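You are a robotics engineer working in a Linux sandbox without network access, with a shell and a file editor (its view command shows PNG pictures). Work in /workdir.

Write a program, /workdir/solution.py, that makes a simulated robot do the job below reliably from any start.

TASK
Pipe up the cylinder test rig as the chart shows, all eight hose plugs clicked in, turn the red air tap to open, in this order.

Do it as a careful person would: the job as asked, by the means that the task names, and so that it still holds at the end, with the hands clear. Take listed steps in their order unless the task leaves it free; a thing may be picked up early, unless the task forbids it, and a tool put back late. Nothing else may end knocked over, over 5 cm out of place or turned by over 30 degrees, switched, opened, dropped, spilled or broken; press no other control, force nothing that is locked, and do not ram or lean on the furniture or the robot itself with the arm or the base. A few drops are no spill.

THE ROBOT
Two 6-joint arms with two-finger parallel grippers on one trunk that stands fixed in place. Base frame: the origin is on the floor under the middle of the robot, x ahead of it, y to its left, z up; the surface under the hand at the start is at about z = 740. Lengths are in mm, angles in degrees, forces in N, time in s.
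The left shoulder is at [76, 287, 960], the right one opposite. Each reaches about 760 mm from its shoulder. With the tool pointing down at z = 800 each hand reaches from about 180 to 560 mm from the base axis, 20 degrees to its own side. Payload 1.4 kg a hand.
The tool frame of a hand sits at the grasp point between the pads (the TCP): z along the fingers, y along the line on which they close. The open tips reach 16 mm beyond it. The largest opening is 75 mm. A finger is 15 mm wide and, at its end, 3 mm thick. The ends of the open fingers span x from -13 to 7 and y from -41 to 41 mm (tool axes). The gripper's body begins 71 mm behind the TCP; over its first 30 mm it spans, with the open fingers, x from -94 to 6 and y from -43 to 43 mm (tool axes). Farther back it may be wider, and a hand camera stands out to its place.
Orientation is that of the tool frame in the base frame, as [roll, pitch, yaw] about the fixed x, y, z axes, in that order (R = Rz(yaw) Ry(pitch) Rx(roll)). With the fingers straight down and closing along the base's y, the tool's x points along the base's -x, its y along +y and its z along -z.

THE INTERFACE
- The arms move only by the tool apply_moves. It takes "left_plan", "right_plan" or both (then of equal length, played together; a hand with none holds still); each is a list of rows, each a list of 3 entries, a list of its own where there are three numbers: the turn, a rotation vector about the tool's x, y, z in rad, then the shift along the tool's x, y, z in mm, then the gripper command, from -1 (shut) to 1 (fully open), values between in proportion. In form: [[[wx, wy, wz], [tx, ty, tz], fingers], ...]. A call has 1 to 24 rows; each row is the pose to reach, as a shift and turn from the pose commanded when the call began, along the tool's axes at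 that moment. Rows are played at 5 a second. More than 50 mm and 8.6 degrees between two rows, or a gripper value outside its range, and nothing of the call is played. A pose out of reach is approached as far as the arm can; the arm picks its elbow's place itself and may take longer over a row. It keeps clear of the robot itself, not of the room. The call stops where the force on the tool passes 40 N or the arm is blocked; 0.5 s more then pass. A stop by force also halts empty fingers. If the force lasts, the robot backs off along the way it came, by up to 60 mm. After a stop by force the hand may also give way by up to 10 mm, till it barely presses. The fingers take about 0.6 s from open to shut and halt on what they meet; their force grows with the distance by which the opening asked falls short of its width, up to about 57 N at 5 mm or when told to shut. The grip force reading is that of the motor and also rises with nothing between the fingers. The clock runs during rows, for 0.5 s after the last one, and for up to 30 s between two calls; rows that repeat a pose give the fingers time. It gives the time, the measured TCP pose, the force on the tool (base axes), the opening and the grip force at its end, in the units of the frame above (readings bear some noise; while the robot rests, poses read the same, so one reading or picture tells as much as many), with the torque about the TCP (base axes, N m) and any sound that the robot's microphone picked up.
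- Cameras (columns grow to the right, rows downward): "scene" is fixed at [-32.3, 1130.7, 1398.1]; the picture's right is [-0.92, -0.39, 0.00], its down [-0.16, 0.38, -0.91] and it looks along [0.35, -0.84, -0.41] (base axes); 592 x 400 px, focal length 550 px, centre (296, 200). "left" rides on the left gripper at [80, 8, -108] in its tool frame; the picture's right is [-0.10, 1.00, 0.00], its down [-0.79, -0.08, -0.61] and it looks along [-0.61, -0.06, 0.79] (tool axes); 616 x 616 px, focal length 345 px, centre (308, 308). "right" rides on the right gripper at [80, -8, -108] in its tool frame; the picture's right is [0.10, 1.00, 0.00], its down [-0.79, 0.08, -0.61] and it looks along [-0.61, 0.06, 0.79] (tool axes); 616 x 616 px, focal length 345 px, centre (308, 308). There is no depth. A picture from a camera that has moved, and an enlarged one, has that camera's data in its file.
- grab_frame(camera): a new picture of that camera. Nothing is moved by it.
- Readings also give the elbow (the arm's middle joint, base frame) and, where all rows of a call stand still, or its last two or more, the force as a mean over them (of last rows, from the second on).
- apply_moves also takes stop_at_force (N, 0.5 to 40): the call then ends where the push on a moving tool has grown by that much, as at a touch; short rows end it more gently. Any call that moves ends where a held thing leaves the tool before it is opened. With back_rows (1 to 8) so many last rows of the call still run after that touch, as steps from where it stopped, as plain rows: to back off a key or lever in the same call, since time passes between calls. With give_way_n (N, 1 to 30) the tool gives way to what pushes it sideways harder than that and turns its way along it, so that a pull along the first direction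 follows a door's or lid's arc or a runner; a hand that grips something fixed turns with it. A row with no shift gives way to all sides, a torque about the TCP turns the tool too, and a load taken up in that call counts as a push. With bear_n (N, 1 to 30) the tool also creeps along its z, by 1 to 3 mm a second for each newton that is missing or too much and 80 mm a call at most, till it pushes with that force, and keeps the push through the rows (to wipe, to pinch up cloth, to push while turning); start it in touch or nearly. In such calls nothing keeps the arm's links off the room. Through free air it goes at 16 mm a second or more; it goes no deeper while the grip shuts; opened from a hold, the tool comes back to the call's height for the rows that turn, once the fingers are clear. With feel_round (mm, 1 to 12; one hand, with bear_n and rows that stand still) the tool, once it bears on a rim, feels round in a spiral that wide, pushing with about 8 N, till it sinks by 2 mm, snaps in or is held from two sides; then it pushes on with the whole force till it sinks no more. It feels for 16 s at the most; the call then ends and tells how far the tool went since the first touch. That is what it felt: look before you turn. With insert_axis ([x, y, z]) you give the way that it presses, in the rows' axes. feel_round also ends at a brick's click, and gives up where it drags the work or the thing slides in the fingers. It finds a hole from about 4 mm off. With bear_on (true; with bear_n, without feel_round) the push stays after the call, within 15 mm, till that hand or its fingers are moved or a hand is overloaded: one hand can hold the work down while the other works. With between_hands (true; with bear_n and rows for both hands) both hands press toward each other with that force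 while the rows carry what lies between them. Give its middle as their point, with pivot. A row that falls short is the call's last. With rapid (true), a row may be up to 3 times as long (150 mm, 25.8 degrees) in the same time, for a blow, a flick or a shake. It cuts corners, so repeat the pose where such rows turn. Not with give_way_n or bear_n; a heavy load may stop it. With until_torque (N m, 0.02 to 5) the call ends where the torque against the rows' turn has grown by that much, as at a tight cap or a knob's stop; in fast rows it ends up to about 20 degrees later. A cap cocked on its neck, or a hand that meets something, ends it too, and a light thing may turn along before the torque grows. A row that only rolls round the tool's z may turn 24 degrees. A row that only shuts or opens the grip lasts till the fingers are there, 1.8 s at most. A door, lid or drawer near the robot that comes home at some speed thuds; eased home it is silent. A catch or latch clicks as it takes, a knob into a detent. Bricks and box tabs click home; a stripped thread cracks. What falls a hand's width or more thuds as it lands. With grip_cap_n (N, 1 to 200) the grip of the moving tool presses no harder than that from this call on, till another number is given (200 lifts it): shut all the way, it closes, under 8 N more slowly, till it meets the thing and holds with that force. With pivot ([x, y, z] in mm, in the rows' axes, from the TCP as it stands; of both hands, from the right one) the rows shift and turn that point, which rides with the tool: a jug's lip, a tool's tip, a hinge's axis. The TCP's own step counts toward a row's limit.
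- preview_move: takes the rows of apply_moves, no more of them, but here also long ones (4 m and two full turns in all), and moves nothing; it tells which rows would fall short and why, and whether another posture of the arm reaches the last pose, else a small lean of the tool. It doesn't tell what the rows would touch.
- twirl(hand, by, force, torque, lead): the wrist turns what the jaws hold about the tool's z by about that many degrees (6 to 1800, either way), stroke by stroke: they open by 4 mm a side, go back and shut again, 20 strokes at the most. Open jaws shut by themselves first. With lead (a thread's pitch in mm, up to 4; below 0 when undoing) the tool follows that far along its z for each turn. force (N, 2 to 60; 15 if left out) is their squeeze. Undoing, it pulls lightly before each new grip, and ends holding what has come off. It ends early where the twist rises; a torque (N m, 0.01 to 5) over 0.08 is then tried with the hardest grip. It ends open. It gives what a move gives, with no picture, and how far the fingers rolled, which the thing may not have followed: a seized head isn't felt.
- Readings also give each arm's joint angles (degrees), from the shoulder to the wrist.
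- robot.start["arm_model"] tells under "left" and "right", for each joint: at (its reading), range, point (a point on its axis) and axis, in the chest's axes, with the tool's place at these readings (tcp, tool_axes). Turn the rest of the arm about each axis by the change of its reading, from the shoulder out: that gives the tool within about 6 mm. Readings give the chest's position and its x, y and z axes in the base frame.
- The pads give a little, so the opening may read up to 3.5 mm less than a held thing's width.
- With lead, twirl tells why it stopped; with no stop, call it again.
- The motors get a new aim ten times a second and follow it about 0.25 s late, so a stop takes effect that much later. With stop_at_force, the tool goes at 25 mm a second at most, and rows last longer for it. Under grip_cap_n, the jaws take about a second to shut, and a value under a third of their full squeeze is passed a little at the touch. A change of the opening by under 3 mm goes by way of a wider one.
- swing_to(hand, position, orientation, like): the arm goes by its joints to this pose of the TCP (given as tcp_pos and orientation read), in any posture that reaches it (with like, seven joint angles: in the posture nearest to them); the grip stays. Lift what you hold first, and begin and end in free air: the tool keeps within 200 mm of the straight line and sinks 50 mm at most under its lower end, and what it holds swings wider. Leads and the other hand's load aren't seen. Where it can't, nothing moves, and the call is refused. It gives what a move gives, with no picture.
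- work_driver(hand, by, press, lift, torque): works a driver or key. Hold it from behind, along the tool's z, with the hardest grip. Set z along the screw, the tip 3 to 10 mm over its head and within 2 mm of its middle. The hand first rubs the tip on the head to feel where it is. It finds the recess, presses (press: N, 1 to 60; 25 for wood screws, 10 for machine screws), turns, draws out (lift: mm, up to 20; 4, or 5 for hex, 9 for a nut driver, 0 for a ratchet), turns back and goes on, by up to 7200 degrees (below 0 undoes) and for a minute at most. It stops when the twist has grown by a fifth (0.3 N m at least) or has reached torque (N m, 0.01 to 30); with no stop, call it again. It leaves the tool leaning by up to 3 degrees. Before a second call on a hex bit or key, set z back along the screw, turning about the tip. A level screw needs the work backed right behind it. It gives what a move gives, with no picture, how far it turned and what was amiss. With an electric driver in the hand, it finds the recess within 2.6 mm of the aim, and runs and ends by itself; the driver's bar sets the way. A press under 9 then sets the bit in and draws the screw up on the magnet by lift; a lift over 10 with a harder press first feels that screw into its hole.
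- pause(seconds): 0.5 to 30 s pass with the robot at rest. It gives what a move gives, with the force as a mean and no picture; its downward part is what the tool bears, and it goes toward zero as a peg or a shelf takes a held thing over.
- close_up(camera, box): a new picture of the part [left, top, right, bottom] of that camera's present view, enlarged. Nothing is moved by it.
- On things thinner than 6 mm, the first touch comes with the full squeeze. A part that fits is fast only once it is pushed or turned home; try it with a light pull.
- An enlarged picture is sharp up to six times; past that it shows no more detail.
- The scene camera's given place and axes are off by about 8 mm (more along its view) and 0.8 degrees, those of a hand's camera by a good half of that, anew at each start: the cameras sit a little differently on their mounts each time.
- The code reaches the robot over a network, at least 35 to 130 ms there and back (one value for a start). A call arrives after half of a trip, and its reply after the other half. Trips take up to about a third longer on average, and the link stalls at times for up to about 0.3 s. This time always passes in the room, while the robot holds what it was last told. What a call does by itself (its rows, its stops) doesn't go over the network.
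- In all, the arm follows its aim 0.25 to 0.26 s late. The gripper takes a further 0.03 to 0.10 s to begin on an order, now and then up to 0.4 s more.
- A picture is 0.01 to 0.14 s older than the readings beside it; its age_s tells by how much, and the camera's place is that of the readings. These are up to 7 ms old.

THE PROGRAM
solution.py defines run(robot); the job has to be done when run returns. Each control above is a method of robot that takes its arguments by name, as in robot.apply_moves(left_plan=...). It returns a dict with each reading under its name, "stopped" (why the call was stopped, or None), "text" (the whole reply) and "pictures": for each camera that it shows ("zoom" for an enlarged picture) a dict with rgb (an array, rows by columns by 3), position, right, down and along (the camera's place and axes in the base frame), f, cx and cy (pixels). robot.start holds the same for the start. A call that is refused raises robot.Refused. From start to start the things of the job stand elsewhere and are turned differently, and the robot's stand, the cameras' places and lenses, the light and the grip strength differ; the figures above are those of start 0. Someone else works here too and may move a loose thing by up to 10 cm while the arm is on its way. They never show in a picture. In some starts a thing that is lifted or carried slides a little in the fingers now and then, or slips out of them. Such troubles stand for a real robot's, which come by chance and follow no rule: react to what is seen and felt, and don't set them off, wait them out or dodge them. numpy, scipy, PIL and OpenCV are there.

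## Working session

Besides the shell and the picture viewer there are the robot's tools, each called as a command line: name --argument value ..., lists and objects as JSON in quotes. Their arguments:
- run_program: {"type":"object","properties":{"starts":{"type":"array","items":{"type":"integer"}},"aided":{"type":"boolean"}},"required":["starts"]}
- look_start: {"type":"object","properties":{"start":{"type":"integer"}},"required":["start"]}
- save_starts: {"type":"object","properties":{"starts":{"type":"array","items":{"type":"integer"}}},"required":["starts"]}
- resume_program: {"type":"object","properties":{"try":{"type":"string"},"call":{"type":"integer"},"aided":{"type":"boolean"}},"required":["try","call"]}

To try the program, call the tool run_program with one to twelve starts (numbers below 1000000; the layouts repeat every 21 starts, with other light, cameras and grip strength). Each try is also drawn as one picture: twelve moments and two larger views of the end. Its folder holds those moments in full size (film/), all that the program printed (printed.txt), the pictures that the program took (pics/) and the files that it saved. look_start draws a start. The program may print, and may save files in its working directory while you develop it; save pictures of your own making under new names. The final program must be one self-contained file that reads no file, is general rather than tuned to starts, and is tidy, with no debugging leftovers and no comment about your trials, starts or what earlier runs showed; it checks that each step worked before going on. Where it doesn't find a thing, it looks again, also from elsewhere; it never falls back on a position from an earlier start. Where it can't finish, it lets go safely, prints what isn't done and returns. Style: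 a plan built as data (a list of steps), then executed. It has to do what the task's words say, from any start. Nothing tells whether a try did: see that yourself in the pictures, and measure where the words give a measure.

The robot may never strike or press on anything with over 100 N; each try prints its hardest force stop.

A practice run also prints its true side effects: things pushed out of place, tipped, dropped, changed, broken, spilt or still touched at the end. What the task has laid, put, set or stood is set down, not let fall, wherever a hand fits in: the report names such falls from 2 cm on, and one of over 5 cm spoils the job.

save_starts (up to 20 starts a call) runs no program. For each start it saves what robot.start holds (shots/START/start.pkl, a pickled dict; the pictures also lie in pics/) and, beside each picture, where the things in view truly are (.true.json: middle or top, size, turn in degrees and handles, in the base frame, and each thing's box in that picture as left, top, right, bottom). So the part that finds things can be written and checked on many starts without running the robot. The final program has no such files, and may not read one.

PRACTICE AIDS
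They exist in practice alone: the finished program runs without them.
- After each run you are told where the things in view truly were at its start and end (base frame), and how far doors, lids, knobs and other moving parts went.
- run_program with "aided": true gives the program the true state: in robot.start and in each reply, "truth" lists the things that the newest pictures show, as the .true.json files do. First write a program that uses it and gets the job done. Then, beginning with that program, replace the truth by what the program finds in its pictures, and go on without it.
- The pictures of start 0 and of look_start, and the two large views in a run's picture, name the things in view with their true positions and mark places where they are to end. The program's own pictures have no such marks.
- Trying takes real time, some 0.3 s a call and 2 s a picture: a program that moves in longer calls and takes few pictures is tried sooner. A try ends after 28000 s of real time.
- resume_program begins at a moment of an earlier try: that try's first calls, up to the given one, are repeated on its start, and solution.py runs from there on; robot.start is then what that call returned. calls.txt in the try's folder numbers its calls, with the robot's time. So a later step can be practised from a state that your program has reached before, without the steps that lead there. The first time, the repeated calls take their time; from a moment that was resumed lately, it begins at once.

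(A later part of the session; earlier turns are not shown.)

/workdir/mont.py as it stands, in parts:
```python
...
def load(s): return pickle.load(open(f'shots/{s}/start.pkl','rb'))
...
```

View /workdir/view/m_scene_9.png

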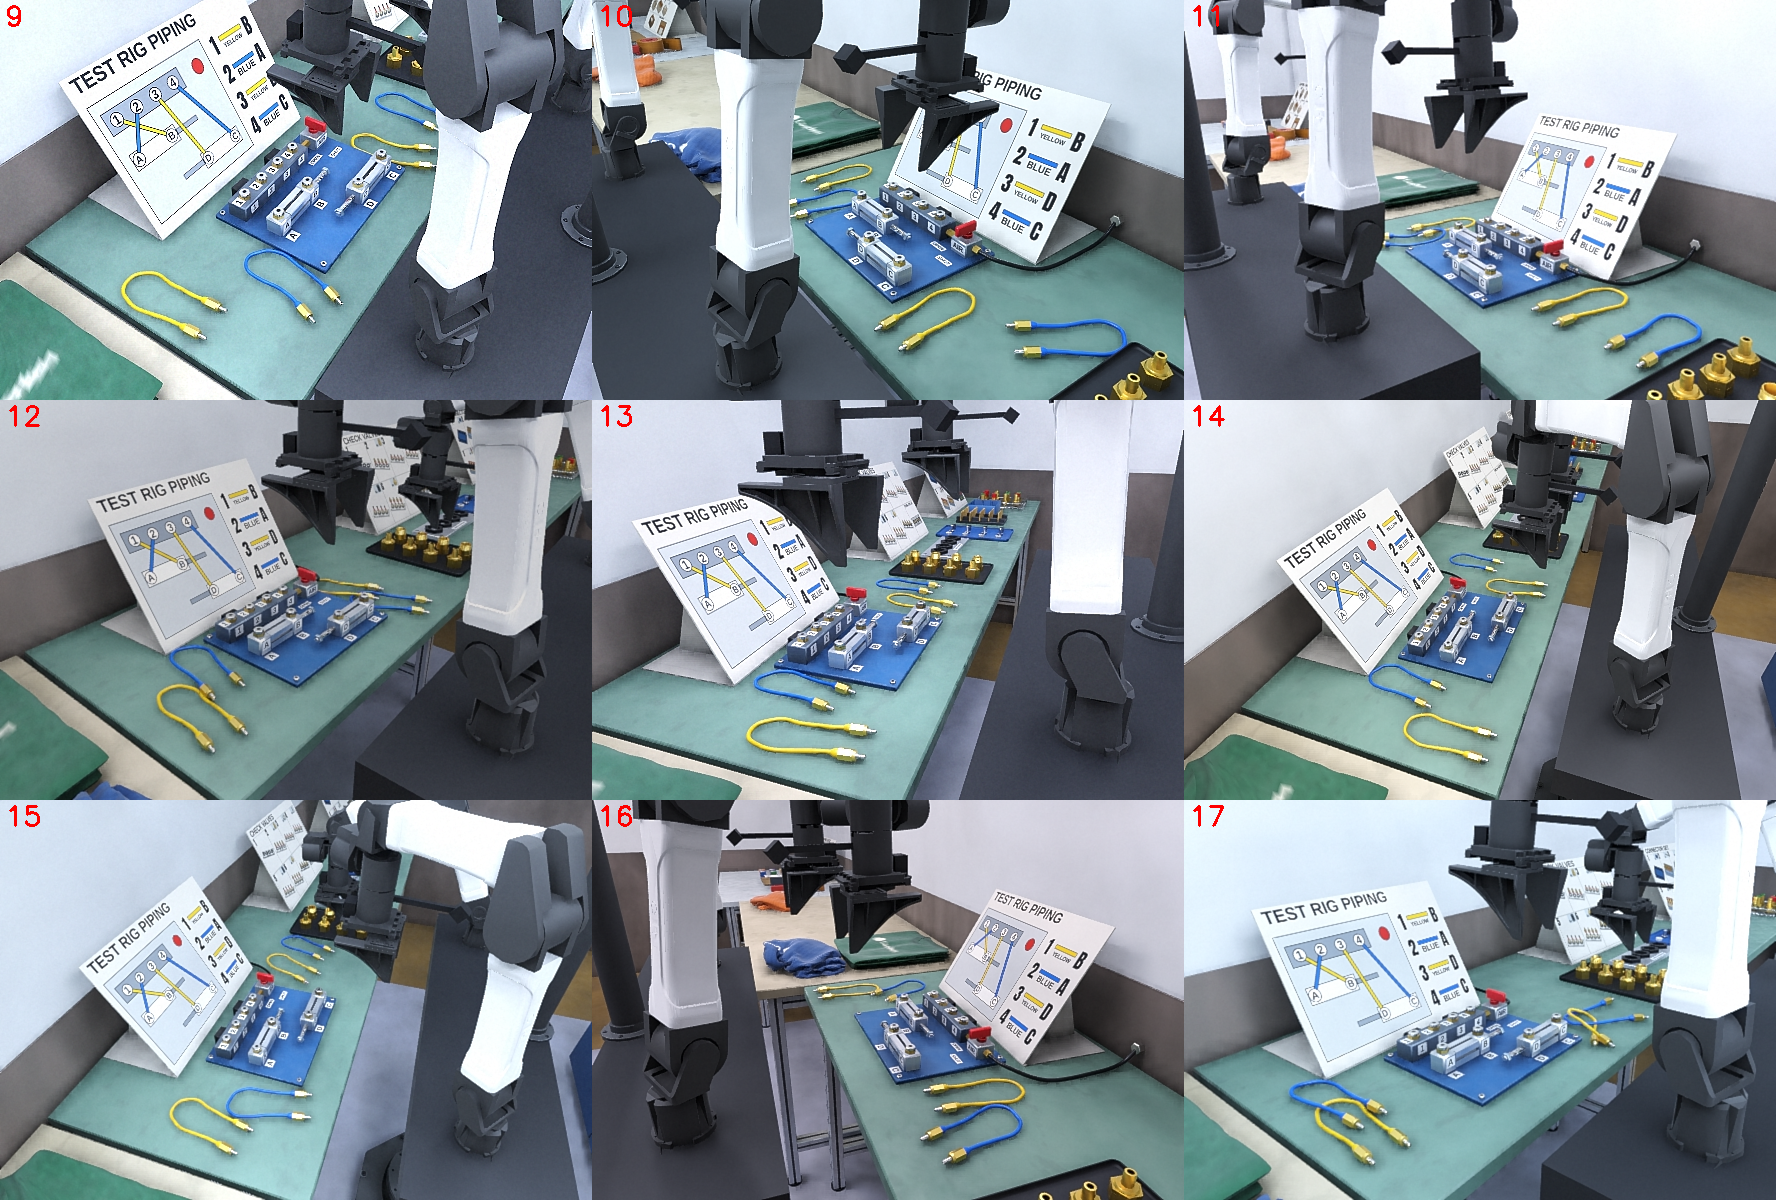

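```bash
cd /workdir; mkdir -p dev; cat > dev/kin.py <<'E'
import numpy as np
from scipy.spatial.transform import Rotation as Rot
def rv(v): return Rot.from_rotvec(v).as_matrix()
def Rx(a): return rv([np.radians(a),0,0])
def Ry(a): return rv([0,np.radians(a),0])
def Rz(a): return rv([0,0,np.radians(a)])
DOWN=np.diag([-1.,1,-1])
def tool(yaw,lean):
    "lean>0: fingers point forward"
    return Rz(yaw)@Ry(-lean)@DOWN
class Kin:
    def __init__(s,m,chest):
        k=[i for i in range(7) if np.linalg.norm(m['axis'][i])>0.5]; s.k=k
        s.at=np.array(m['at'])[k]; s.lim=np.array(m['range'])[k]
        s.pt=np.array(m['point'])[k]+chest; s.ax=np.array(m['axis'])[k]; s.ax/=np.linalg.norm(s.ax,axis=1)[:,None]
        s.p0=np.array(m['tcp'])+chest; s.R0=np.array(m['tool_axes']).T
        u,_,v=np.linalg.svd(s.R0); s.R0=u@v
    def fk(s,q):
        R=np.eye(3); t=np.zeros(3); P=[];A=[]
        for i in range(6):
            P.append(R@s.pt[i]+t); A.append(R@s.ax[i])
            r=rv(s.ax[i]*np.radians(q[i]-s.at[i])); t=t+R@(s.pt[i]-r@s.pt[i]); R=R@r
        return R@s.p0+t,R@s.R0,np.array(P),np.array(A)
    def ik(s,p,R,q=None,n=60):
        q=np.array(s.at if q is None else q,float)
        for _ in range(n):
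            p1,R1,P,A=s.fk(q)
            e=np.r_[p-p1,200*Rot.from_matrix(R@R1.T).as_rotvec()]
            if np.linalg.norm(e)<0.05: break
            J=np.r_[np.cross(A,p1-P).T,200*A.T]
            d=np.degrees(np.linalg.solve(J.T@J+25*np.eye(6),J.T@e))
            q=np.clip(q+d*min(1,20/np.abs(d).max()),s.lim[:,0],s.lim[:,1])
        return q,np.linalg.norm(e)
E
cat > dev/ws.py <<'E'
import pickle,sys; sys.path.insert(0,'dev')
from kin import *
np.set_printoptions(precision=1,suppress=True,linewidth=200)
d=pickle.load(open('shots/0/start.pkl','rb'))
K=Kin(d['arm_model']['left'],np.array(d['chest position']))
print(K.fk(K.at)[:2])
d1=pickle.load(open('shots/11/start.pkl','rb'))
q=np.array(d1['left_joint angles'])[K.k]; print(K.fk(q)[0],d1['left_tcp_pos'])
print('lean range at z=750, yaw 0 / radial')
for x in (250,300,350,400,450,500,550,600):
    row=[]
    for y in (-150,-50,50,150,300,450):
        yaw=np.degrees(np.arctan2(y-300,x-60))
        ok=[l for l in range(-60,95,5) if K.ik(np.array([x,y,750.]),tool(yaw,l),[-yaw,45,90,30,90,0])[1]<1]
        ok2=[l for l in range(-60,95,5) if K.ik(np.array([x,y,750.]),tool(0,l),[-yaw,45,90,30,90,0])[1]<1]
        row.append(f"y{y}: {ok[0] if ok else None}..{ok[-1] if ok else None} / {ok2[0] if ok2 else None}..{ok2[-1] if ok2 else None}")
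    print(x,' | '.join(row))
E
python3 dev/ws.py
```

```text
(array([ 249.2,  108.7, 1030.8]), array([[-1.,  0., -0.],
       [ 0.,  1., -0.],
       [ 0., -0., -1.]]))
[ 286.5  430.1 1026.5] [286.4, 430.3, 1026.2]
lean range at z=750, yaw 0 / radial
250 y-150: 0..75 / -10..90 | y-50: -20..65 / -40..85 | y50: -35..55 / -50..85 | y150: -50..40 / -60..70 | y300: -60..30 / -60..30 | y450: -50..40 / -60..70
300 y-150: 5..80 / 0..90 | y-50: -15..70 / -25..85 | y50: -30..60 / -40..80 | y150: -45..55 / -50..65 | y300: -50..40 / -50..40 | y450: -45..55 / -50..65
350 y-150: 15..80 / 10..90 | y-50: -5..70 / -15..85 | y50: -25..65 / -30..75 | y150: -35..60 / -40..65 | y300: -40..55 / -40..55 | y450: -35..60 / -40..65
400 y-150: 20..85 / 25..90 | y-50: 0..75 / -5..85 | y50: -15..70 / -20..75 | y150: -25..65 / -25..65 | y300: -30..60 / -30..60 | y450: -25..65 / -25..65
450 y-150: 25..90 / 35..90 | y-50: 10..80 / 10..90 | y50: -5..75 / -10..80 | y150: -15..70 / -15..70 | y300: -20..65 / -20..65 | y450: -15..70 / -15..70
500 y-150: 35..90 / 45..90 | y-50: 20..85 / 20..90 | y50: 5..80 / 5..80 | y150: -5..75 / -5..75 | y300: -10..70 / -10..70 | y450: -5..75 / -5..75
550 y-150: 45..90 / 60..90 | y-50: 30..90 / 30..90 | y50: 15..85 / 15..85 | y150: 5..80 / 5..80 | y300: 0..75 / 0..75 | y450: 5..80 / 5..80
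600 y-150: 55..90 / 75..85 | y-50: 40..90 / 45..90 | y50: 25..90 / 30..90 | y150: 20..85 / 20..85 | y300: 15..80 / 15..80 | y450: 20..85 / 20..85
```

```bash
cd /workdir; cat > dev/base.py <<'E'
import pickle, time
import cv2
np.set_printoptions(precision=1,suppress=True,linewidth=200)
def rpy(o): return Rot.from_euler('xyz',o,degrees=True).as_matrix()
def to_rpy(R): return Rot.from_matrix(R).as_euler('xyz',degrees=True).tolist()
def rvec(R): return Rot.from_matrix(R).as_rotvec()
class Dev:
    def __init__(s,robot):
        s.r=robot; s.last=robot.start; s.log=[]
        s.cmd={h:s.pose(h) for h in('left','right')}; s.g={h:s.last[h+'_opening']/37.5-1 if s.last[h+'_finger_force']<3 else -1 for h in('left','right')}
        s.g={h:float(np.clip(v,-1,1)) for h,v in s.g.items()}
    def pose(s,h): return np.array(s.last[h+'_tcp_pos'],float),rpy(s.last[h+'_orientation'])
    def note(s,rep,tag):
        if 'left_tcp_pos' in rep: s.last=rep
        s.log.append((tag,dict(rep),{h:(v[0].copy(),v[1].copy()) for h,v in s.cmd.items()}))
        return rep
    def show(s,h,tag=''):
        p,R=s.pose(h); c,Rc=s.cmd[h]; L=s.last
        print(len(s.log),tag,h,'t',L['time_s'],'p',p,'dp',p-c,'dR',np.degrees(rvec(R@Rc.T)),'F',L[h+'_force'],'T',L[h+'_wrist_torque'],'op',L[h+'_opening'],L[h+'_finger_force'],'q',L[h+'_joint angles'],'STOP:'+L['stopped'] if L['stopped'] else '')
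    def swing(s,h,p,R,like=None):
        kw={} if like is None else {'like':like}
        rep=s.r.swing_to(hand=h,position=[float(v) for v in p],orientation=to_rpy(R),**kw); s.cmd[h]=(np.array(p,float),R); s.note(rep,'swing'); s.show(h,'swing'); return rep
    def go(s,h,p=None,R=None,g=None,step=40,ang=7,hold=0,tag='go',**kw):
        p0,R0=s.cmd[h]; p=p0 if p is None else np.array(p,float); R=R0 if R is None else R
        if g is not None: s.g[h]=g
        w=rvec(R0.T@R); n=int(max(1,np.ceil(np.linalg.norm(p-p0)/step),np.ceil(np.degrees(np.linalg.norm(w))/ang)))
        way=[(p0+(p-p0)*i/n,R0@rv(w*i/n)) for i in range(1,n+1)]+[(p,R)]*hold
        for b in range(0,len(way),24):
            p0,R0=s.cmd[h]
            rows=[[rvec(R0.T@Ri).tolist(),(R0.T@(pi-p0)).tolist(),float(s.g[h])] for pi,Ri in way[b:b+24]]
            rep=s.r.apply_moves(**{h+'_plan':rows},**kw); s.cmd[h]=way[b:b+24][-1]; s.note(rep,tag); s.show(h,tag)
            if rep['stopped']: s.cmd[h]=s.pose(h); break
        return rep
    def pic(s,cam,box=None,tag='pic'):
        rep=s.r.grab_frame(camera=cam) if box is None else s.r.close_up(camera=cam,box=box)
        s.log.append((tag,dict(rep),dict(s.last,pictures=None))); return rep
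    def save(s): pickle.dump(s.log,open('log.pkl','wb'))
E
cat > dev/e1.py <<'E'
def run(robot):
    D=Dev(robot)
    try:
        r=D.go('left',[330,110,960],tool(0,0)); print(r['text']); print(r.keys(), r['pictures'].keys())
        r=D.swing('right',[330,-300,960],tool(0,0)); print(r['text'])
        r=D.pic('left'); print(r['text'], r.keys())
        D.go('left',[470,110,880],tool(0,10)); D.pic('left')
        r=D.pic('left',[200,150,400,350]); print(r['text'], {k:(v if k!='rgb' else v.shape) for k,v in r['pictures']['zoom'].items()})
        D.go('left',[450,110,860],tool(0,45)); D.pic('left'); D.pic('left',[200,180,420,400]); D.pic('scene'); D.pic('scene',[200,100,440,300])
        D.go('left',[450,110,960],tool(0,25))
        D.go('left',[380,260,900],tool(0,10))
        D.go('left',[330,260,810],tool(0,10)); D.pic('left'); D.pic('left',[200,130,420,350]); D.pic('scene',[200,150,440,350])
        D.go('left',g=-1,hold=3); D.pic('left'); D.pic('scene',[200,150,440,350])
        D.go('left',[380,100,950],tool(0,0),g=1)
        D.go('right',[400,-150,950],tool(80,50)); D.pic('right')
        D.go('left',g=-0.6,hold=3); D.pic('right'); D.pic('left')
    finally: D.save()
E
cat > mk.sh <<'E'
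#!/bin/bash
cd /workdir; cat dev/kin.py dev/base.py "$@" > solution.py
E
chmod +x mk.sh; ./mk.sh dev/e1.py
```

```text
(no output)
```

run_program --starts '[0]' --aided true

```text
start 0: the program ran to its end; ended at 20 s after 26 calls; force stops 0; side effects: none; picture: runs/003_start0/film.png
truly, at the start (base frame, mm): yellow air hose middle [432.0, 359.0, 744.0]; yellow hose plug middle [346.0, 400.0, 748.0], turned 81.0 degrees; yellow hose plug middle [337.0, 347.0, 748.0], turned 81.0 degrees; blue air hose middle [396.0, 261.0, 744.0]; blue hose plug middle [305.0, 291.0, 748.0], turned 88.0 degrees; blue hose plug middle [303.0, 237.0, 748.0], turned 88.0 degrees; yellow air hose middle [396.0, -195.0, 744.0]; yellow hose plug middle [318.0, -139.0, 748.0], turned 71.0 degrees; yellow hose plug middle [300.0, -190.0, 748.0], turned 71.0 degrees; blue air hose middle [554.0, -289.0, 744.0]; blue hose plug middle [477.0, -233.0, 748.0], turned 71.0 degrees; blue hose plug middle [459.0, -284.0, 748.0], turned 70.0 degrees; red air tap middle [516.0, -55.0, 796.0], turned to 0.0 degrees (shut 0.0, open -90.0); valve bonnet middle [331.0, -422.0, 767.0], turned 90.0 degrees; valve bonnet middle [394.0, -420.0, 767.0], turned 85.0 degrees
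truly, at the end (base frame, mm): yellow air hose middle [432.0, 359.0, 744.0]; yellow hose plug middle [346.0, 400.0, 748.0], turned 81.0 degrees; yellow hose plug middle [337.0, 347.0, 748.0], turned 81.0 degrees; blue air hose middle [396.0, 261.0, 744.0]; blue hose plug middle [305.0, 291.0, 748.0], turned 88.0 degrees; blue hose plug middle [303.0, 237.0, 748.0], turned 88.0 degrees; yellow air hose middle [396.0, -195.0, 744.0]; yellow hose plug middle [318.0, -139.0, 748.0], turned 71.0 degrees; yellow hose plug middle [300.0, -190.0, 748.0], turned 71.0 degrees; blue air hose middle [554.0, -289.0, 744.0]; blue hose plug middle [477.0, -233.0, 748.0], turned 71.0 degrees; blue hose plug middle [459.0, -284.0, 748.0], turned 70.0 degrees; red air tap middle [516.0, -55.0, 796.0], turned to 0.0 degrees (shut 0.0, open -90.0); piping chart middle [679.0, 63.0, 873.0], turned -92.0 degrees; valve bonnet middle [394.0, -420.0, 767.0], turned 85.0 degrees; valve bonnet middle [454.0, -422.0, 767.0], turned 91.0 degrees
truly, parts that move: red air tap turns from 0 (shut) to -90 (open) degrees: 0 at the start, 0 to 0 on the way, 0 at the end
_wrist_torque: [-0.01, 0.01, 0.0]
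left_opening: 75.2
left_finger_force: 0.0
left_joint angles: [31.5, 20.0, 0.0, 85.5, 74.4, 89.9, 31.4]
left_elbow: [153.8, 242.2, 1207.9]
right_tcp_pos: [332.3, -300.9, 958.8]
right_orientation: [-179.6, -0.2, -180.0]
right_force: [0.9, 0.6, 0.6]
right_wrist_torque: [-0.05, -0.01, -0.05]
right_opening: 75.2
right_finger_force: 0.1
right_joint angles: [0.1, 10.0, 0.0, 98.5, 71.7, 90.4, 0.1]
right_elbow: [125.8, -300.0, 1220.0]
chest position: [0.0, -0.0, 960.1]
chest axes: [[1.0, -0.0001, 0.0], [0.0001, 1.0, 0.0], [0.0, 0.0, 1.0]]
taken dict_keys(['stopped', 'text', 'taken', 'truth', 'pictures'])
4 go left t 4.1 p [468.  109.1 882.5] dp [-2.  -0.9  2.5] dR [-0.3 -0.   0.1] F [1.3, -1.3, -0.7] T [0.06, 0.05, 0.0] op 75.2 0.2 q [24.2, 43.1, 0.0, 66.4, 61.2, 93.9, 24.0] 
3.08 times; it has an f, cx and cy of its own {'position': array([372.1, 117. , 976. ]), 'right': array([0.1, 1. , 0. ]), 'down': array([ 0.7, -0.1,  0.7]), 'along': array([ 0.7, -0.1, -0.7]), 'f': 1063.1, 'cx': 332.6, 'cy': 486.6, 'age_s': 0.023, 'rgb': (616, 616, 3)}
7 go left t 6.0 p [451.7 110.8 855.9] dp [ 1.7  0.8 -4.1] dR [-0.1  0.7  0.2] F [3.0, -1.5, -0.6] T [-0.01, 0.04, -0.02] op 75.2 0.0 q [31.6, 19.4, 0.0, 119.8, 1.1, 111.5, 24.0] 
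12 go left t 7.6 p [449.3 110.  962.1] dp [-0.7  0.   2.1] dR [ 0.3 -0.6 -0.4] F [-5.3, 2.6, -1.9] T [-0.02, -0.08, 0.0] op 75.2 0.0 q [28.1, 23.2, 0.0, 81.3, 52.6, 101.8, 25.2] 
13 go left t 9.3 p [380.7 260.1 897.6] dp [ 0.7  0.1 -2.4] dR [0.3 0.3 0.1] F [1.3, -1.5, -0.3] T [0.03, -0.01, 0.07] op 75.2 0.0 q [6.9, 14.3, 0.0, 106.5, 49.6, 91.5, 6.8] 
14 go left t 10.4 p [332.7 261.8 811.1] dp [2.7 1.8 1.1] dR [ 0.  -0.2  0. ] F [3.3, -0.2, 0.7] T [0.02, 0.06, -0.02] op 75.2 0.0 q [7.6, 13.6, 0.0, 129.9, 26.4, 91.4, 7.5] 
18 go left t 12.4 p [330.3 261.3 809.8] dp [ 0.3  1.3 -0.2] dR [ 0.1  0.1 -0.1] F [0.8, 0.5, -0.1] T [0.0, -0.02, -0.02] op 0.0 43.5 q [7.8, 13.6, 0.0, 130.3, 26.3, 91.4, 7.6] 
21 go left t 14.3 p [380.6 101.3 951.8] dp [0.6 1.3 1.8] dR [-0.  -0.5 -0.3] F [-6.4, 3.7, -2.8] T [0.0, -0.06, -0.04] op 75.2 0.2 q [28.7, 32.4, 0.0, 69.2, 78.0, 90.3, 28.4] 
22 go right t 17.7 p [ 398.1 -152.6  949.4] dp [-1.9 -2.6 -0.6] dR [-0.7  0.3 -0.7] F [0.3, 0.1, -0.3] T [-0.13, 0.09, -0.07] op 75.2 0.0 q [9.1, 7.3, 0.0, 110.7, 40.7, 44.4, -61.1] 
24 go left t 19.5 p [380.8 100.4 951.9] dp [0.8 0.4 1.9] dR [ 0.1 -0.3  0. ] F [-2.1, 0.6, -0.1] T [0.0, -0.05, -0.02] op 15.2 0.0 q [28.8, 32.8, 0.0, 68.6, 78.4, 90.2, 28.7]
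```

```bash
cd /workdir; ls runs/003_start0 runs/003_start0/pics; cat runs/003_start0/calls.txt | cut -c1-150 | head -30; head -24 runs/003_start0/printed.txt | cut -c1-300
cat > mm.py <<'E'
import sys,cv2,numpy as np
# usage: mm.py out cols scale files...
out,cols,sc=sys.argv[1],int(sys.argv[2]),float(sys.argv[3]); ims=[]
for f in sys.argv[4:]:
    i=cv2.imread(f); i=cv2.resize(i,None,fx=sc,fy=sc,interpolation=cv2.INTER_AREA); cv2.putText(i,f.split('/')[-1][:-4],(3,14),0,0.5,(0,0,255),1); ims.append(i)
h=max(i.shape[0] for i in ims); w=max(i.shape[1] for i in ims)
M=np.zeros((h*((len(ims)+cols-1)//cols),w*cols,3),np.uint8)
for k,i in enumerate(ims): M[k//cols*h:k//cols*h+i.shape[0],k%cols*w:k%cols*w+i.shape[1]]=i
cv2.imwrite(out,M)
E
```

```text
runs/003_start0:
calls.txt
film
film.png
log.pkl
pics
printed.txt
solution.py

runs/003_start0/pics:
000_left.json
000_left.png
000_right.json
000_right.png
000_scene.json
000_scene.png
003_left.json
003_left.png
005_left.json
005_left.png
006_zoom.json
006_zoom.png
009_left.json
009_left.png
010_zoom.json
010_zoom.png
011_scene.json
011_scene.png
012_zoom.json
012_zoom.png
016_left.json
016_left.png
017_zoom.json
017_zoom.png
018_zoom.json
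018_zoom.png
021_left.json
021_left.png
022_zoom.json
022_zoom.png
026_right.json
026_right.png
028_right.json
028_right.png
029_left.json
029_left.png
1 1.2 s apply_moves
2 2.5 s swing_to
3 2.5 s grab_frame
4 4.1 s apply_moves
5 4.2 s grab_frame
6 4.2 s close_up
7 6.0 s apply_moves
8 6.1 s grab_frame
9 6.2 s close_up
10 6.3 s grab_frame
11 6.4 s close_up
12 7.6 s apply_moves
13 9.3 s apply_moves
14 10.4 s apply_moves
15 10.5 s grab_frame
16 10.6 s close_up
17 10.6 s close_up
18 12.4 s apply_moves
19 12.4 s grab_frame
20 12.5 s close_up
21 14.3 s apply_moves
22 17.7 s apply_moves
23 17.7 s grab_frame
24 19.5 s apply_moves
25 19.6 s grab_frame
26 19.6 s grab_frame
1 go left t 1.2 p [324.  109.9 959.6] dp [-6.  -0.1 -0.4] dR [-0.2  0.1 -0.2] F [-4.5, 3.6, -1.9] T [-0.05, -0.03, -0.04] op 75.2 0.0 q [31.6, 19.9, 0.0, 85.7, 74.4, 89.8, 31.4] 
time_s: 1.2
left_tcp_pos: [324.0, 109.9, 959.6]
left_orientation: [-179.8, -0.1, 179.8]
left_force: [-4.5, 3.6, -1.9]
left_wrist_torque: [-0.05, -0.03, -0.04]
left_opening: 75.2
left_finger_force: 0.0
left_joint angles: [31.6, 19.9, 0.0, 85.7, 74.4, 89.8, 31.4]
left_elbow: [153.8, 242.2, 1207.9]
right_tcp_pos: [259.5, -88.1, 1029.3]
right_orientation: [179.9, 0.6, -179.9]
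right_force: [-0.9, -0.3, -0.3]
right_wrist_torque: [0.02, -0.02, 0.02]
right_opening: 75.2
right_finger_force: 0.1
right_joint angles: [41.2, 11.7, 0.0, 80.2, 87.5, 90.3, 41.1]
right_elbow: [115.0, -251.1, 1218.0]
left joints allow a turn about the tool's z of: [160.0, -80.0]
chest position: [0.0, -0.0, 960.1]
chest axes: [[1.0, 0.0, 0.0], [0.0, 1.0, 0.0], [0.0, 0.0, 1.0]]
dict_keys(['stopped', 'text', 'time_s', 'left_tcp_pos', 'left_orientation', 'left_force', 'left_wrist_torque', 'left_opening', 'left_finger_force', 'left_joint angles', 'left_elbow', 'right_tcp_pos', 'right_orientation', 'right_force', 'right_wrist_torque', 'right_opening', 'right_finger_force', 'ri
2 swing right t 2.5 p [ 332.3 -300.9  958.8] dp [ 2.3 -0.9 -1.2] dR [-0.4  0.2  0. ] F [0.9, 0.6, 0.6] T [-0.05, -0.01, -0.05] op 75.2 0.1 q [0.1, 10.0, 0.0, 98.5, 71.7, 90.4, 0.1] 
time_s: 2.5
```

```bash
cd /workdir; P=runs/003_start0/pics; python3 mm.py view/a.png 3 1 $P/005_left.png $P/006_zoom.png $P/009_left.png $P/010_zoom.png $P/012_zoom.png $P/016_left.png;  python3 mm.py view/b.png 3 1 $P/017_zoom.png $P/021_left.png $P/022_zoom.png $P/026_right.png $P/028_right.png $P/029_left.png
```

```text
(no output)
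```

View /workdir/view/a.png

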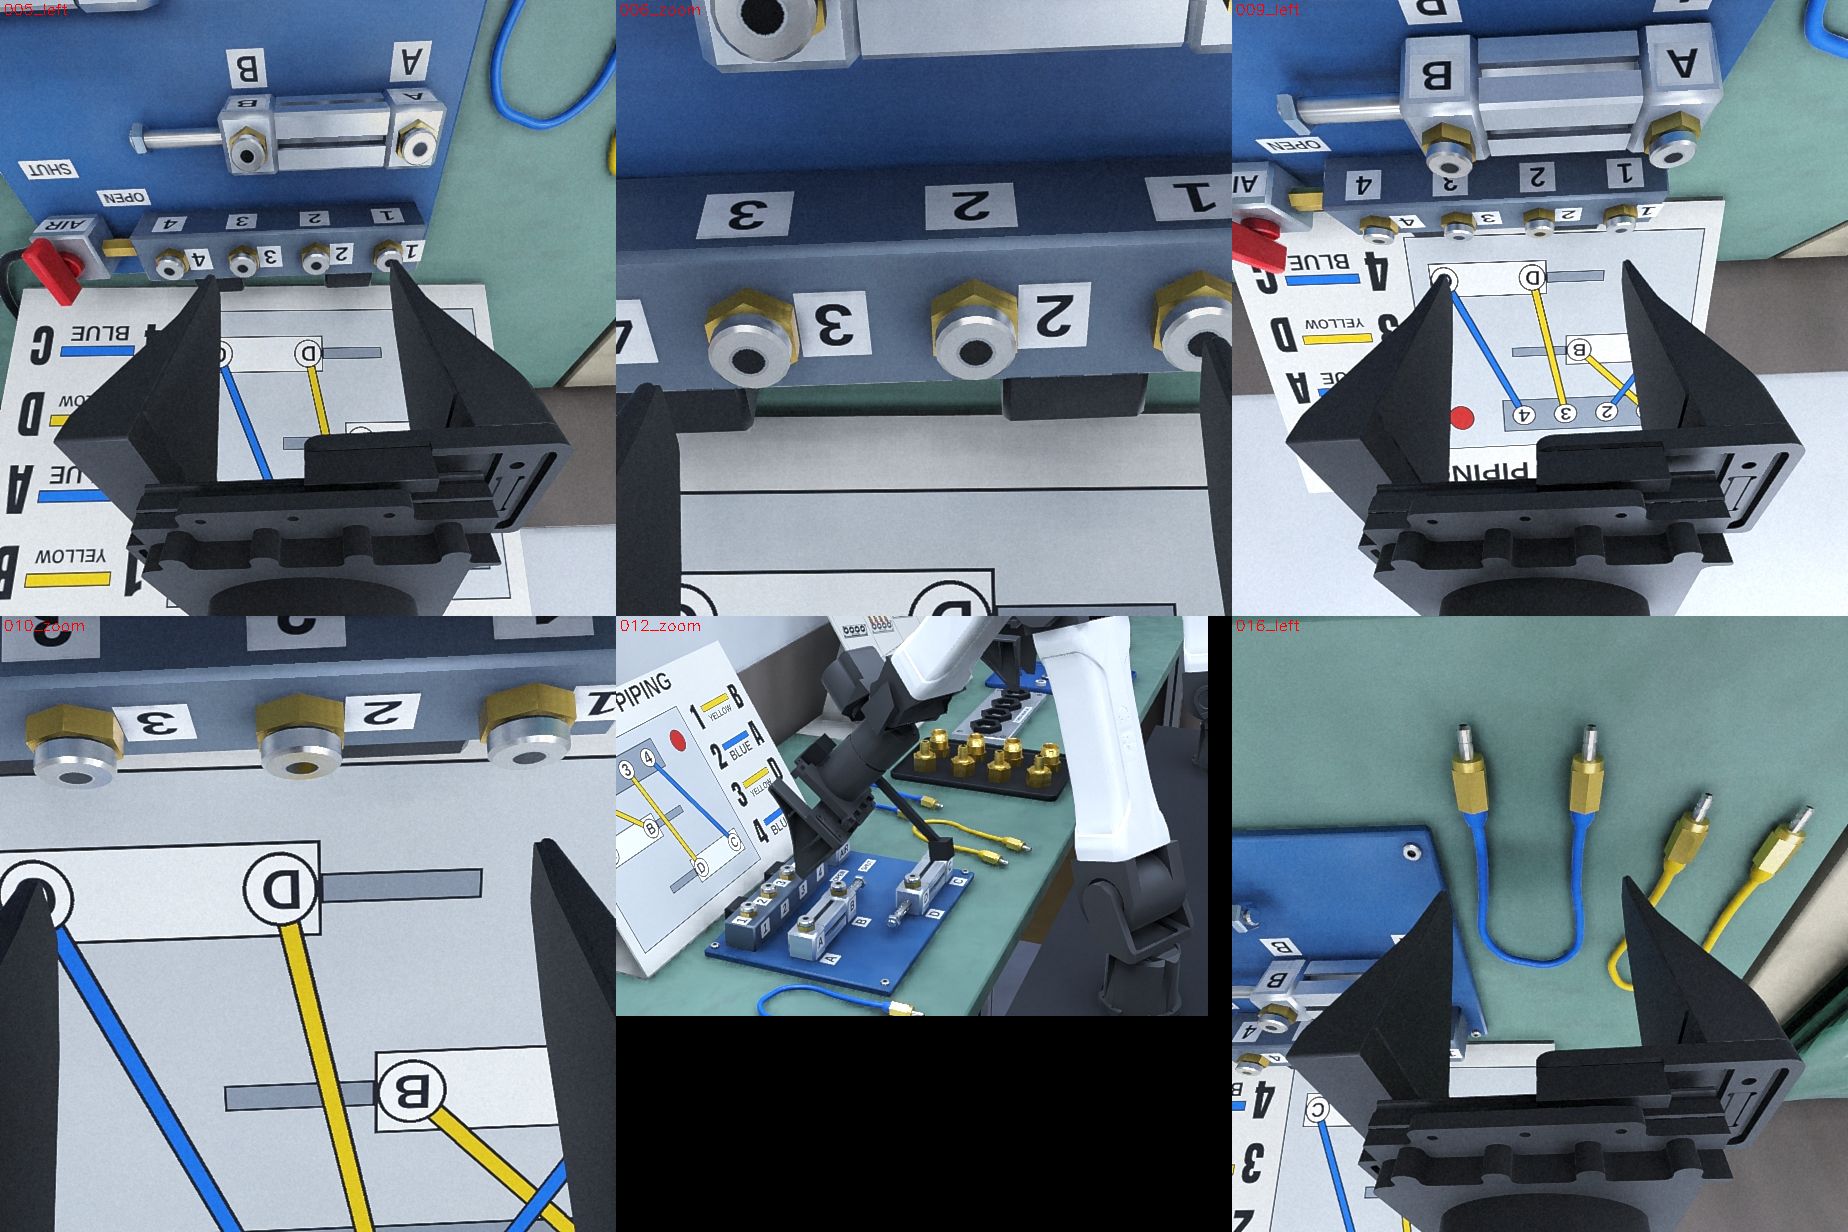

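View /workdir/view/b.png

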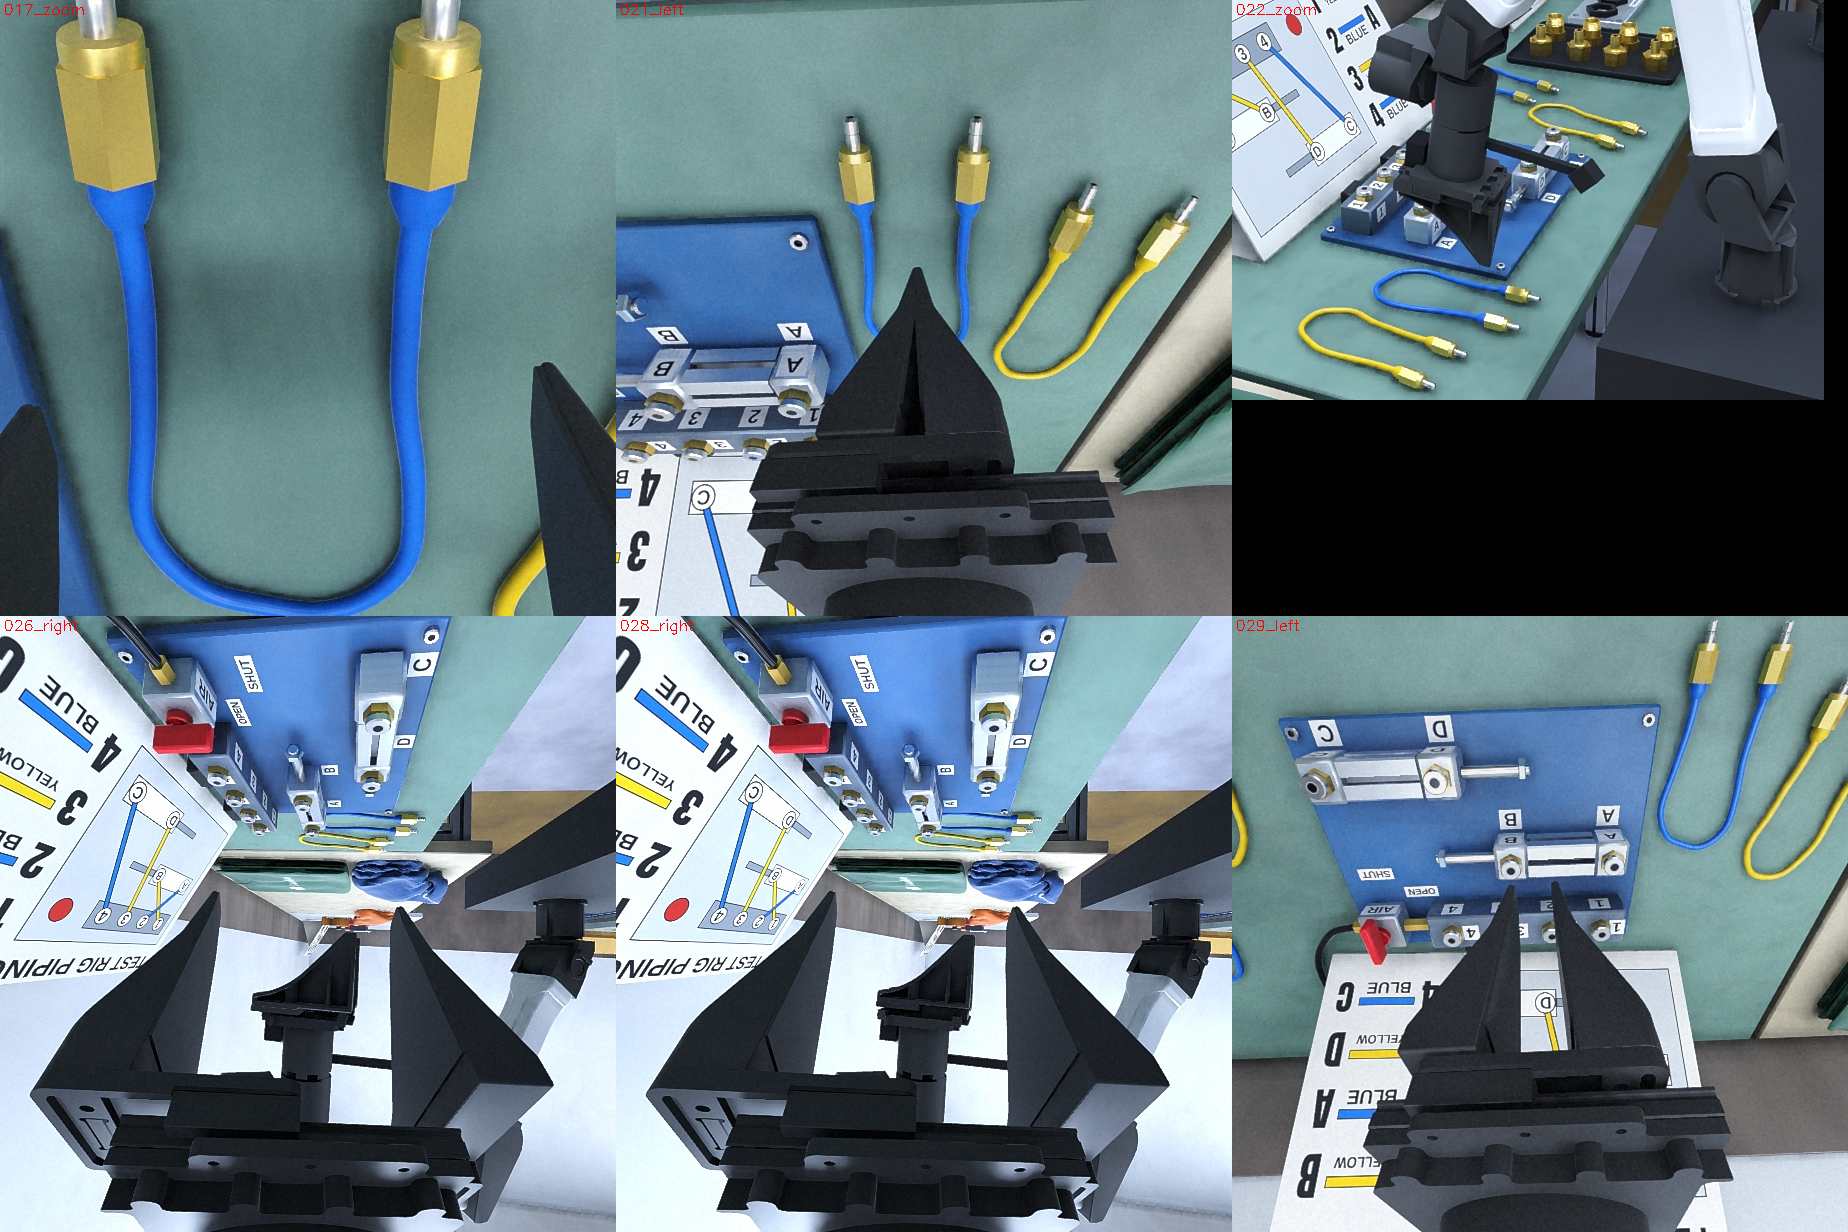

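```bash
cd /workdir; cat >> dev/base.py <<'E'
def tru(rep,names=('plug',)):
    for t in rep.get('truth',[]):
        if any(n in t['name'] for n in names): print('   ',t['name'],t['centre'],t.get('yaw'),t.get('tilt'),t.get('foot_top_z'),t.get('corners',''))
E
cat > dev/e2.py <<'E'
def run(robot):
    D=Dev(robot)
    try:
        R=tool(-2,-25); p=np.array([314,236.6,748.])
        D.swing('left',[330,237,900],tool(0,0))
        D.go('left',p+[0,0,50],R,g=0.1); D.go('left',hold=2); D.pic('left',[200,180,420,400])
        D.go('left',p+[0,0,4],R,step=10,stop_at_force=10); D.pic('left',[200,180,420,400]); D.pic('scene',[200,200,380,350])
        D.go('left',g=-1,hold=4); D.pic('left',[200,180,420,400])
        D.go('left',p+[0,0,60]); tru(D.pic('scene',[200,180,440,380]),['blue'])
        D.go('left',p+[40,0,80],tool(0,65)); tru(D.pic('scene',[160,150,440,380]),['blue']); D.pic('left')
        D.go('left',p+[60,0,200],tool(0,65)); tru(D.pic('scene',[100,100,440,380]),['blue']); D.pic('left')
        D.go('left',p+[60,0,300],tool(0,20)); tru(D.pic('scene',[100,50,440,380]),['blue']); D.pic('left')
        D.go('left',hold=10); tru(D.pic('scene',[100,50,440,380]),['blue']);
    finally: D.save()
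E
./mk.sh dev/e2.py
```

```text
(no output)
```

run_program --starts '[0]' --aided true

```text
start 0: the program ran to its end; ended at 19 s after 22 calls; force stops 0; side effects: tr plug a is still touched; picture: runs/004_start0/film.png
truly, at the start (base frame, mm): yellow air hose middle [432.0, 359.0, 744.0]; yellow hose plug middle [346.0, 400.0, 748.0], turned 81.0 degrees; yellow hose plug middle [337.0, 347.0, 748.0], turned 81.0 degrees; blue air hose middle [396.0, 261.0, 744.0]; blue hose plug middle [305.0, 291.0, 748.0], turned 88.0 degrees; blue hose plug middle [303.0, 237.0, 748.0], turned 88.0 degrees; yellow air hose middle [396.0, -195.0, 744.0]; yellow hose plug middle [318.0, -139.0, 748.0], turned 71.0 degrees; yellow hose plug middle [300.0, -190.0, 748.0], turned 71.0 degrees; blue air hose middle [554.0, -289.0, 744.0]; blue hose plug middle [477.0, -233.0, 748.0], turned 71.0 degrees; blue hose plug middle [459.0, -284.0, 748.0], turned 70.0 degrees; red air tap middle [516.0, -55.0, 796.0], turned to 0.0 degrees (shut 0.0, open -90.0); valve bonnet middle [331.0, -422.0, 767.0], turned 90.0 degrees; valve bonnet middle [394.0, -420.0, 767.0], turned 85.0 degrees
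truly, at the end (base frame, mm): yellow air hose middle [432.0, 359.0, 744.0]; yellow hose plug middle [346.0, 400.0, 748.0], turned 81.0 degrees; yellow hose plug middle [337.0, 347.0, 748.0], turned 81.0 degrees; blue air hose middle [462.0, 269.0, 1019.0]; blue hose plug middle [444.0, 283.0, 893.0], turned 42.0 degrees; blue hose plug middle [367.0, 237.0, 1028.0], turned 93.0 degrees; yellow air hose middle [396.0, -195.0, 744.0]; yellow hose plug middle [318.0, -139.0, 748.0], turned 71.0 degrees; yellow hose plug middle [300.0, -190.0, 748.0], turned 71.0 degrees; blue air hose middle [554.0, -289.0, 744.0]; blue hose plug middle [477.0, -233.0, 748.0], turned 71.0 degrees; blue hose plug middle [459.0, -284.0, 748.0], turned 70.0 degrees; red air tap middle [516.0, -55.0, 796.0], turned to 0.0 degrees (shut 0.0, open -90.0); piping chart middle [679.0, 63.0, 873.0], turned -92.0 degrees; valve bonnet middle [331.0, -422.0, 767.0], turned 90.0 degrees; valve bonnet middle [394.0, -420.0, 767.0], turned 85.0 degrees
truly, parts that move: red air tap turns from 0 (shut) to -90 (open) degrees: 0 at the start, 0 to 0 on the way, 0 at the end
-233.0, 748.0] 71.0 90 [740.0, 756.0] 
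    blue hose plug [459.0, -284.0, 748.0] 70.0 90 [740.0, 756.0] 
    blue t-shirt [268.0, 653.0, 766.0] None None None [[173.0, 788.0, 749.0], [234.0, 506.0, 742.0], [384.0, 520.0, 758.0], [347.0, 744.0, 745.0]]
15 go left t 14.0 p [371.4 236.8 941. ] dp [-2.6  0.2 -7. ] dR [-0.   1.2 -0.1] F [0.7, -0.3, -2.5] T [-0.06, -0.1, 0.03] op 12.8 57.5 q [19.1, -27.6, 0.0, 156.2, -11.1, 106.9, 8.7] 
    blue air hose [392.0, 293.0, 969.0] None None None [[382.0, 239.0, 940.0], [382.0, 239.0, 940.0], [395.0, 336.0, 990.0], [395.0, 336.0, 982.0]]
    blue hose plug [389.0, 292.0, 853.0] 88.0 12 [829.0, 877.0] 
    blue hose plug [381.0, 238.0, 918.0] 92.0 3 [895.0, 942.0] 
    blue air hose [554.0, -289.0, 744.0] None None None [[479.0, -291.0, 748.0], [591.0, -324.0, 743.0], [610.0, -283.0, 743.0], [497.0, -240.0, 748.0]]
    blue hose plug [477.0, -233.0, 748.0] 71.0 90 [740.0, 756.0] 
    blue hose plug [459.0, -284.0, 748.0] 70.0 90 [740.0, 756.0] 
18 go left t 16.2 p [ 371.5  236.  1047.1] dp [-2.5 -0.6 -0.9] dR [-0.1  0.2 -0. ] F [-5.3, 0.2, -4.9] T [0.0, -0.04, 0.04] op 12.8 56.3 q [12.1, 3.3, 0.0, 85.7, 71.7, 94.0, 11.4] 
    blue air hose [463.0, 267.0, 1019.0] None None None [[381.0, 238.0, 1044.0], [381.0, 238.0, 1044.0], [502.0, 278.0, 1043.0], [502.0, 292.0, 1017.0]]
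    blue hose plug [448.0, 281.0, 892.0] 40.0 13 [867.0, 916.0] 
    blue hose plug [366.0, 237.0, 1028.0] 93.0 46 [1006.0, 1050.0] 
    blue air hose [554.0, -289.0, 744.0] None None None [[479.0, -291.0, 748.0], [591.0, -324.0, 743.0], [610.0, -283.0, 743.0], [497.0, -240.0, 748.0]]
    blue hose plug [477.0, -233.0, 748.0] 71.0 90 [740.0, 756.0] 
    blue hose plug [459.0, -284.0, 748.0] 70.0 90 [740.0, 756.0] 
21 go left t 19.1 p [ 372.3  235.8 1046.7] dp [-1.7 -0.8 -1.3] dR [0.  0.3 0. ] F [-3.0, 0.4, -2.1] T [-0.04, -0.02, 0.05] op 12.8 56.9 q [12.1, 3.5, 0.0, 85.5, 71.7, 94.0, 11.4] 
    blue air hose [462.0, 269.0, 1019.0] None None None [[382.0, 238.0, 1043.0], [382.0, 238.0, 1043.0], [494.0, 268.0, 1056.0], [500.0, 294.0, 1017.0]]
    blue hose plug [444.0, 283.0, 893.0] 42.0 14 [868.0, 918.0] 
    blue hose plug [367.0, 237.0, 1028.0] 93.0 46 [1006.0, 1049.0] 
    blue air hose [554.0, -289.0, 744.0] None None None [[479.0, -291.0, 748.0], [591.0, -324.0, 743.0], [610.0, -283.0, 743.0], [497.0, -240.0, 748.0]]
    blue hose plug [477.0, -233.0, 748.0] 71.0 90 [740.0, 756.0] 
    blue hose plug [459.0, -284.0, 748.0] 70.0 90 [740.0, 756.0]
```

```bash
cd /workdir; R=runs/004_start0; grep -v -e '\[554' -e '477.0, -233' -e '459.0, -284' -e shirt $R/printed.txt | head -16 | cut -c1-220; python3 mm.py view/a.png 4 0.75 $(ls $R/pics/*.png | grep -v 000_)
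```

```text
1 swing left t 1.1 p [333.8 236.1 903.9] dp [ 3.8 -0.9  3.9] dR [-0.4 -1.1 -0.1] F [1.5, -0.6, 2.0] T [-0.01, -0.04, 0.01] op 75.2 0.0 q [11.3, 12.6, 0.0, 107.9, 58.3, 89.9, 11.2] 
2 go left t 2.5 p [314.6 236.1 798.7] dp [ 0.6 -0.5  0.7] dR [ 0.1 -0.7 -0.1] F [-5.3, 0.6, 1.2] T [0.03, -0.07, -0.04] op 40.8 0.0 q [10.6, 42.8, 0.0, 98.5, 62.7, 86.6, 7.8] 
3 go left t 3.6 p [314.8 236.3 798.7] dp [ 0.8 -0.3  0.7] dR [ 0.1 -0.8 -0.1] F [-4.0, 1.5, 1.2] T [0.03, -0.08, -0.02] op 40.8 0.1 q [10.6, 42.8, 0.0, 98.5, 62.7, 86.6, 7.8] 
5 go left t 6.1 p [315.4 236.2 755.8] dp [ 1.4 -0.4  3.8] dR [ 0.2 -0.3 -0.1] F [-2.7, 0.1, 1.5] T [0.04, 0.03, 0.0] op 40.8 0.0 q [10.6, 49.5, 0.0, 98.4, 56.6, 86.6, 7.8] 
8 go left t 8.1 p [315.8 235.  754.9] dp [ 1.8 -1.6  2.9] dR [-0.2 -0.1  0.1] F [-2.4, 0.2, 1.5] T [0.0, -0.03, 0.0] op 12.8 56.9 q [10.6, 49.8, 0.0, 98.1, 56.7, 86.2, 7.8] 
10 go left t 9.2 p [312.9 236.6 803.6] dp [-1.1  0.  -4.4] dR [-0.1  0.4  0.1] F [1.7, -1.1, -2.4] T [-0.03, -0.05, 0.07] op 12.8 56.9 q [10.4, 42.9, 0.0, 97.7, 64.5, 86.3, 7.7] 
    blue air hose [393.0, 260.0, 764.0] None None None [[322.0, 238.0, 796.0], [437.0, 237.0, 769.0], [446.0, 277.0, 749.0], [327.0, 294.0, 748.0]]
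    blue hose plug [305.0, 295.0, 747.0] 86.0 89 [736.0, 758.0] 
    blue hose plug [300.0, 238.0, 796.0] 90.0 91 [787.0, 805.0] 
12 go left t 12.5 p [353.1 236.8 826.5] dp [-0.9  0.2 -1.5] dR [-0.4  0.5 -0. ] F [0.8, 1.3, 0.1] T [-0.04, 0.06, -0.05] op 12.8 56.7 q [21.0, 9.9, 0.0, 174.2, -67.1, 108.7, 9.7] 
    blue air hose [372.0, 289.0, 870.0] None None None [[365.0, 241.0, 827.0], [365.0, 241.0, 827.0], [375.0, 332.0, 892.0], [375.0, 332.0, 892.0]]
    blue hose plug [365.0, 288.0, 762.0] 87.0 14 [738.0, 787.0] 
    blue hose plug [364.0, 241.0, 805.0] 92.0 3 [782.0, 829.0] 
15 go left t 14.0 p [371.4 236.8 941. ] dp [-2.6  0.2 -7. ] dR [-0.   1.2 -0.1] F [0.7, -0.3, -2.5] T [-0.06, -0.1, 0.03] op 12.8 57.5 q [19.1, -27.6, 0.0, 156.2, -11.1, 106.9, 8.7] 
    blue air hose [392.0, 293.0, 969.0] None None None [[382.0, 239.0, 940.0], [382.0, 239.0, 940.0], [395.0, 336.0, 990.0], [395.0, 336.0, 982.0]]
    blue hose plug [389.0, 292.0, 853.0] 88.0 12 [829.0, 877.0] 
```

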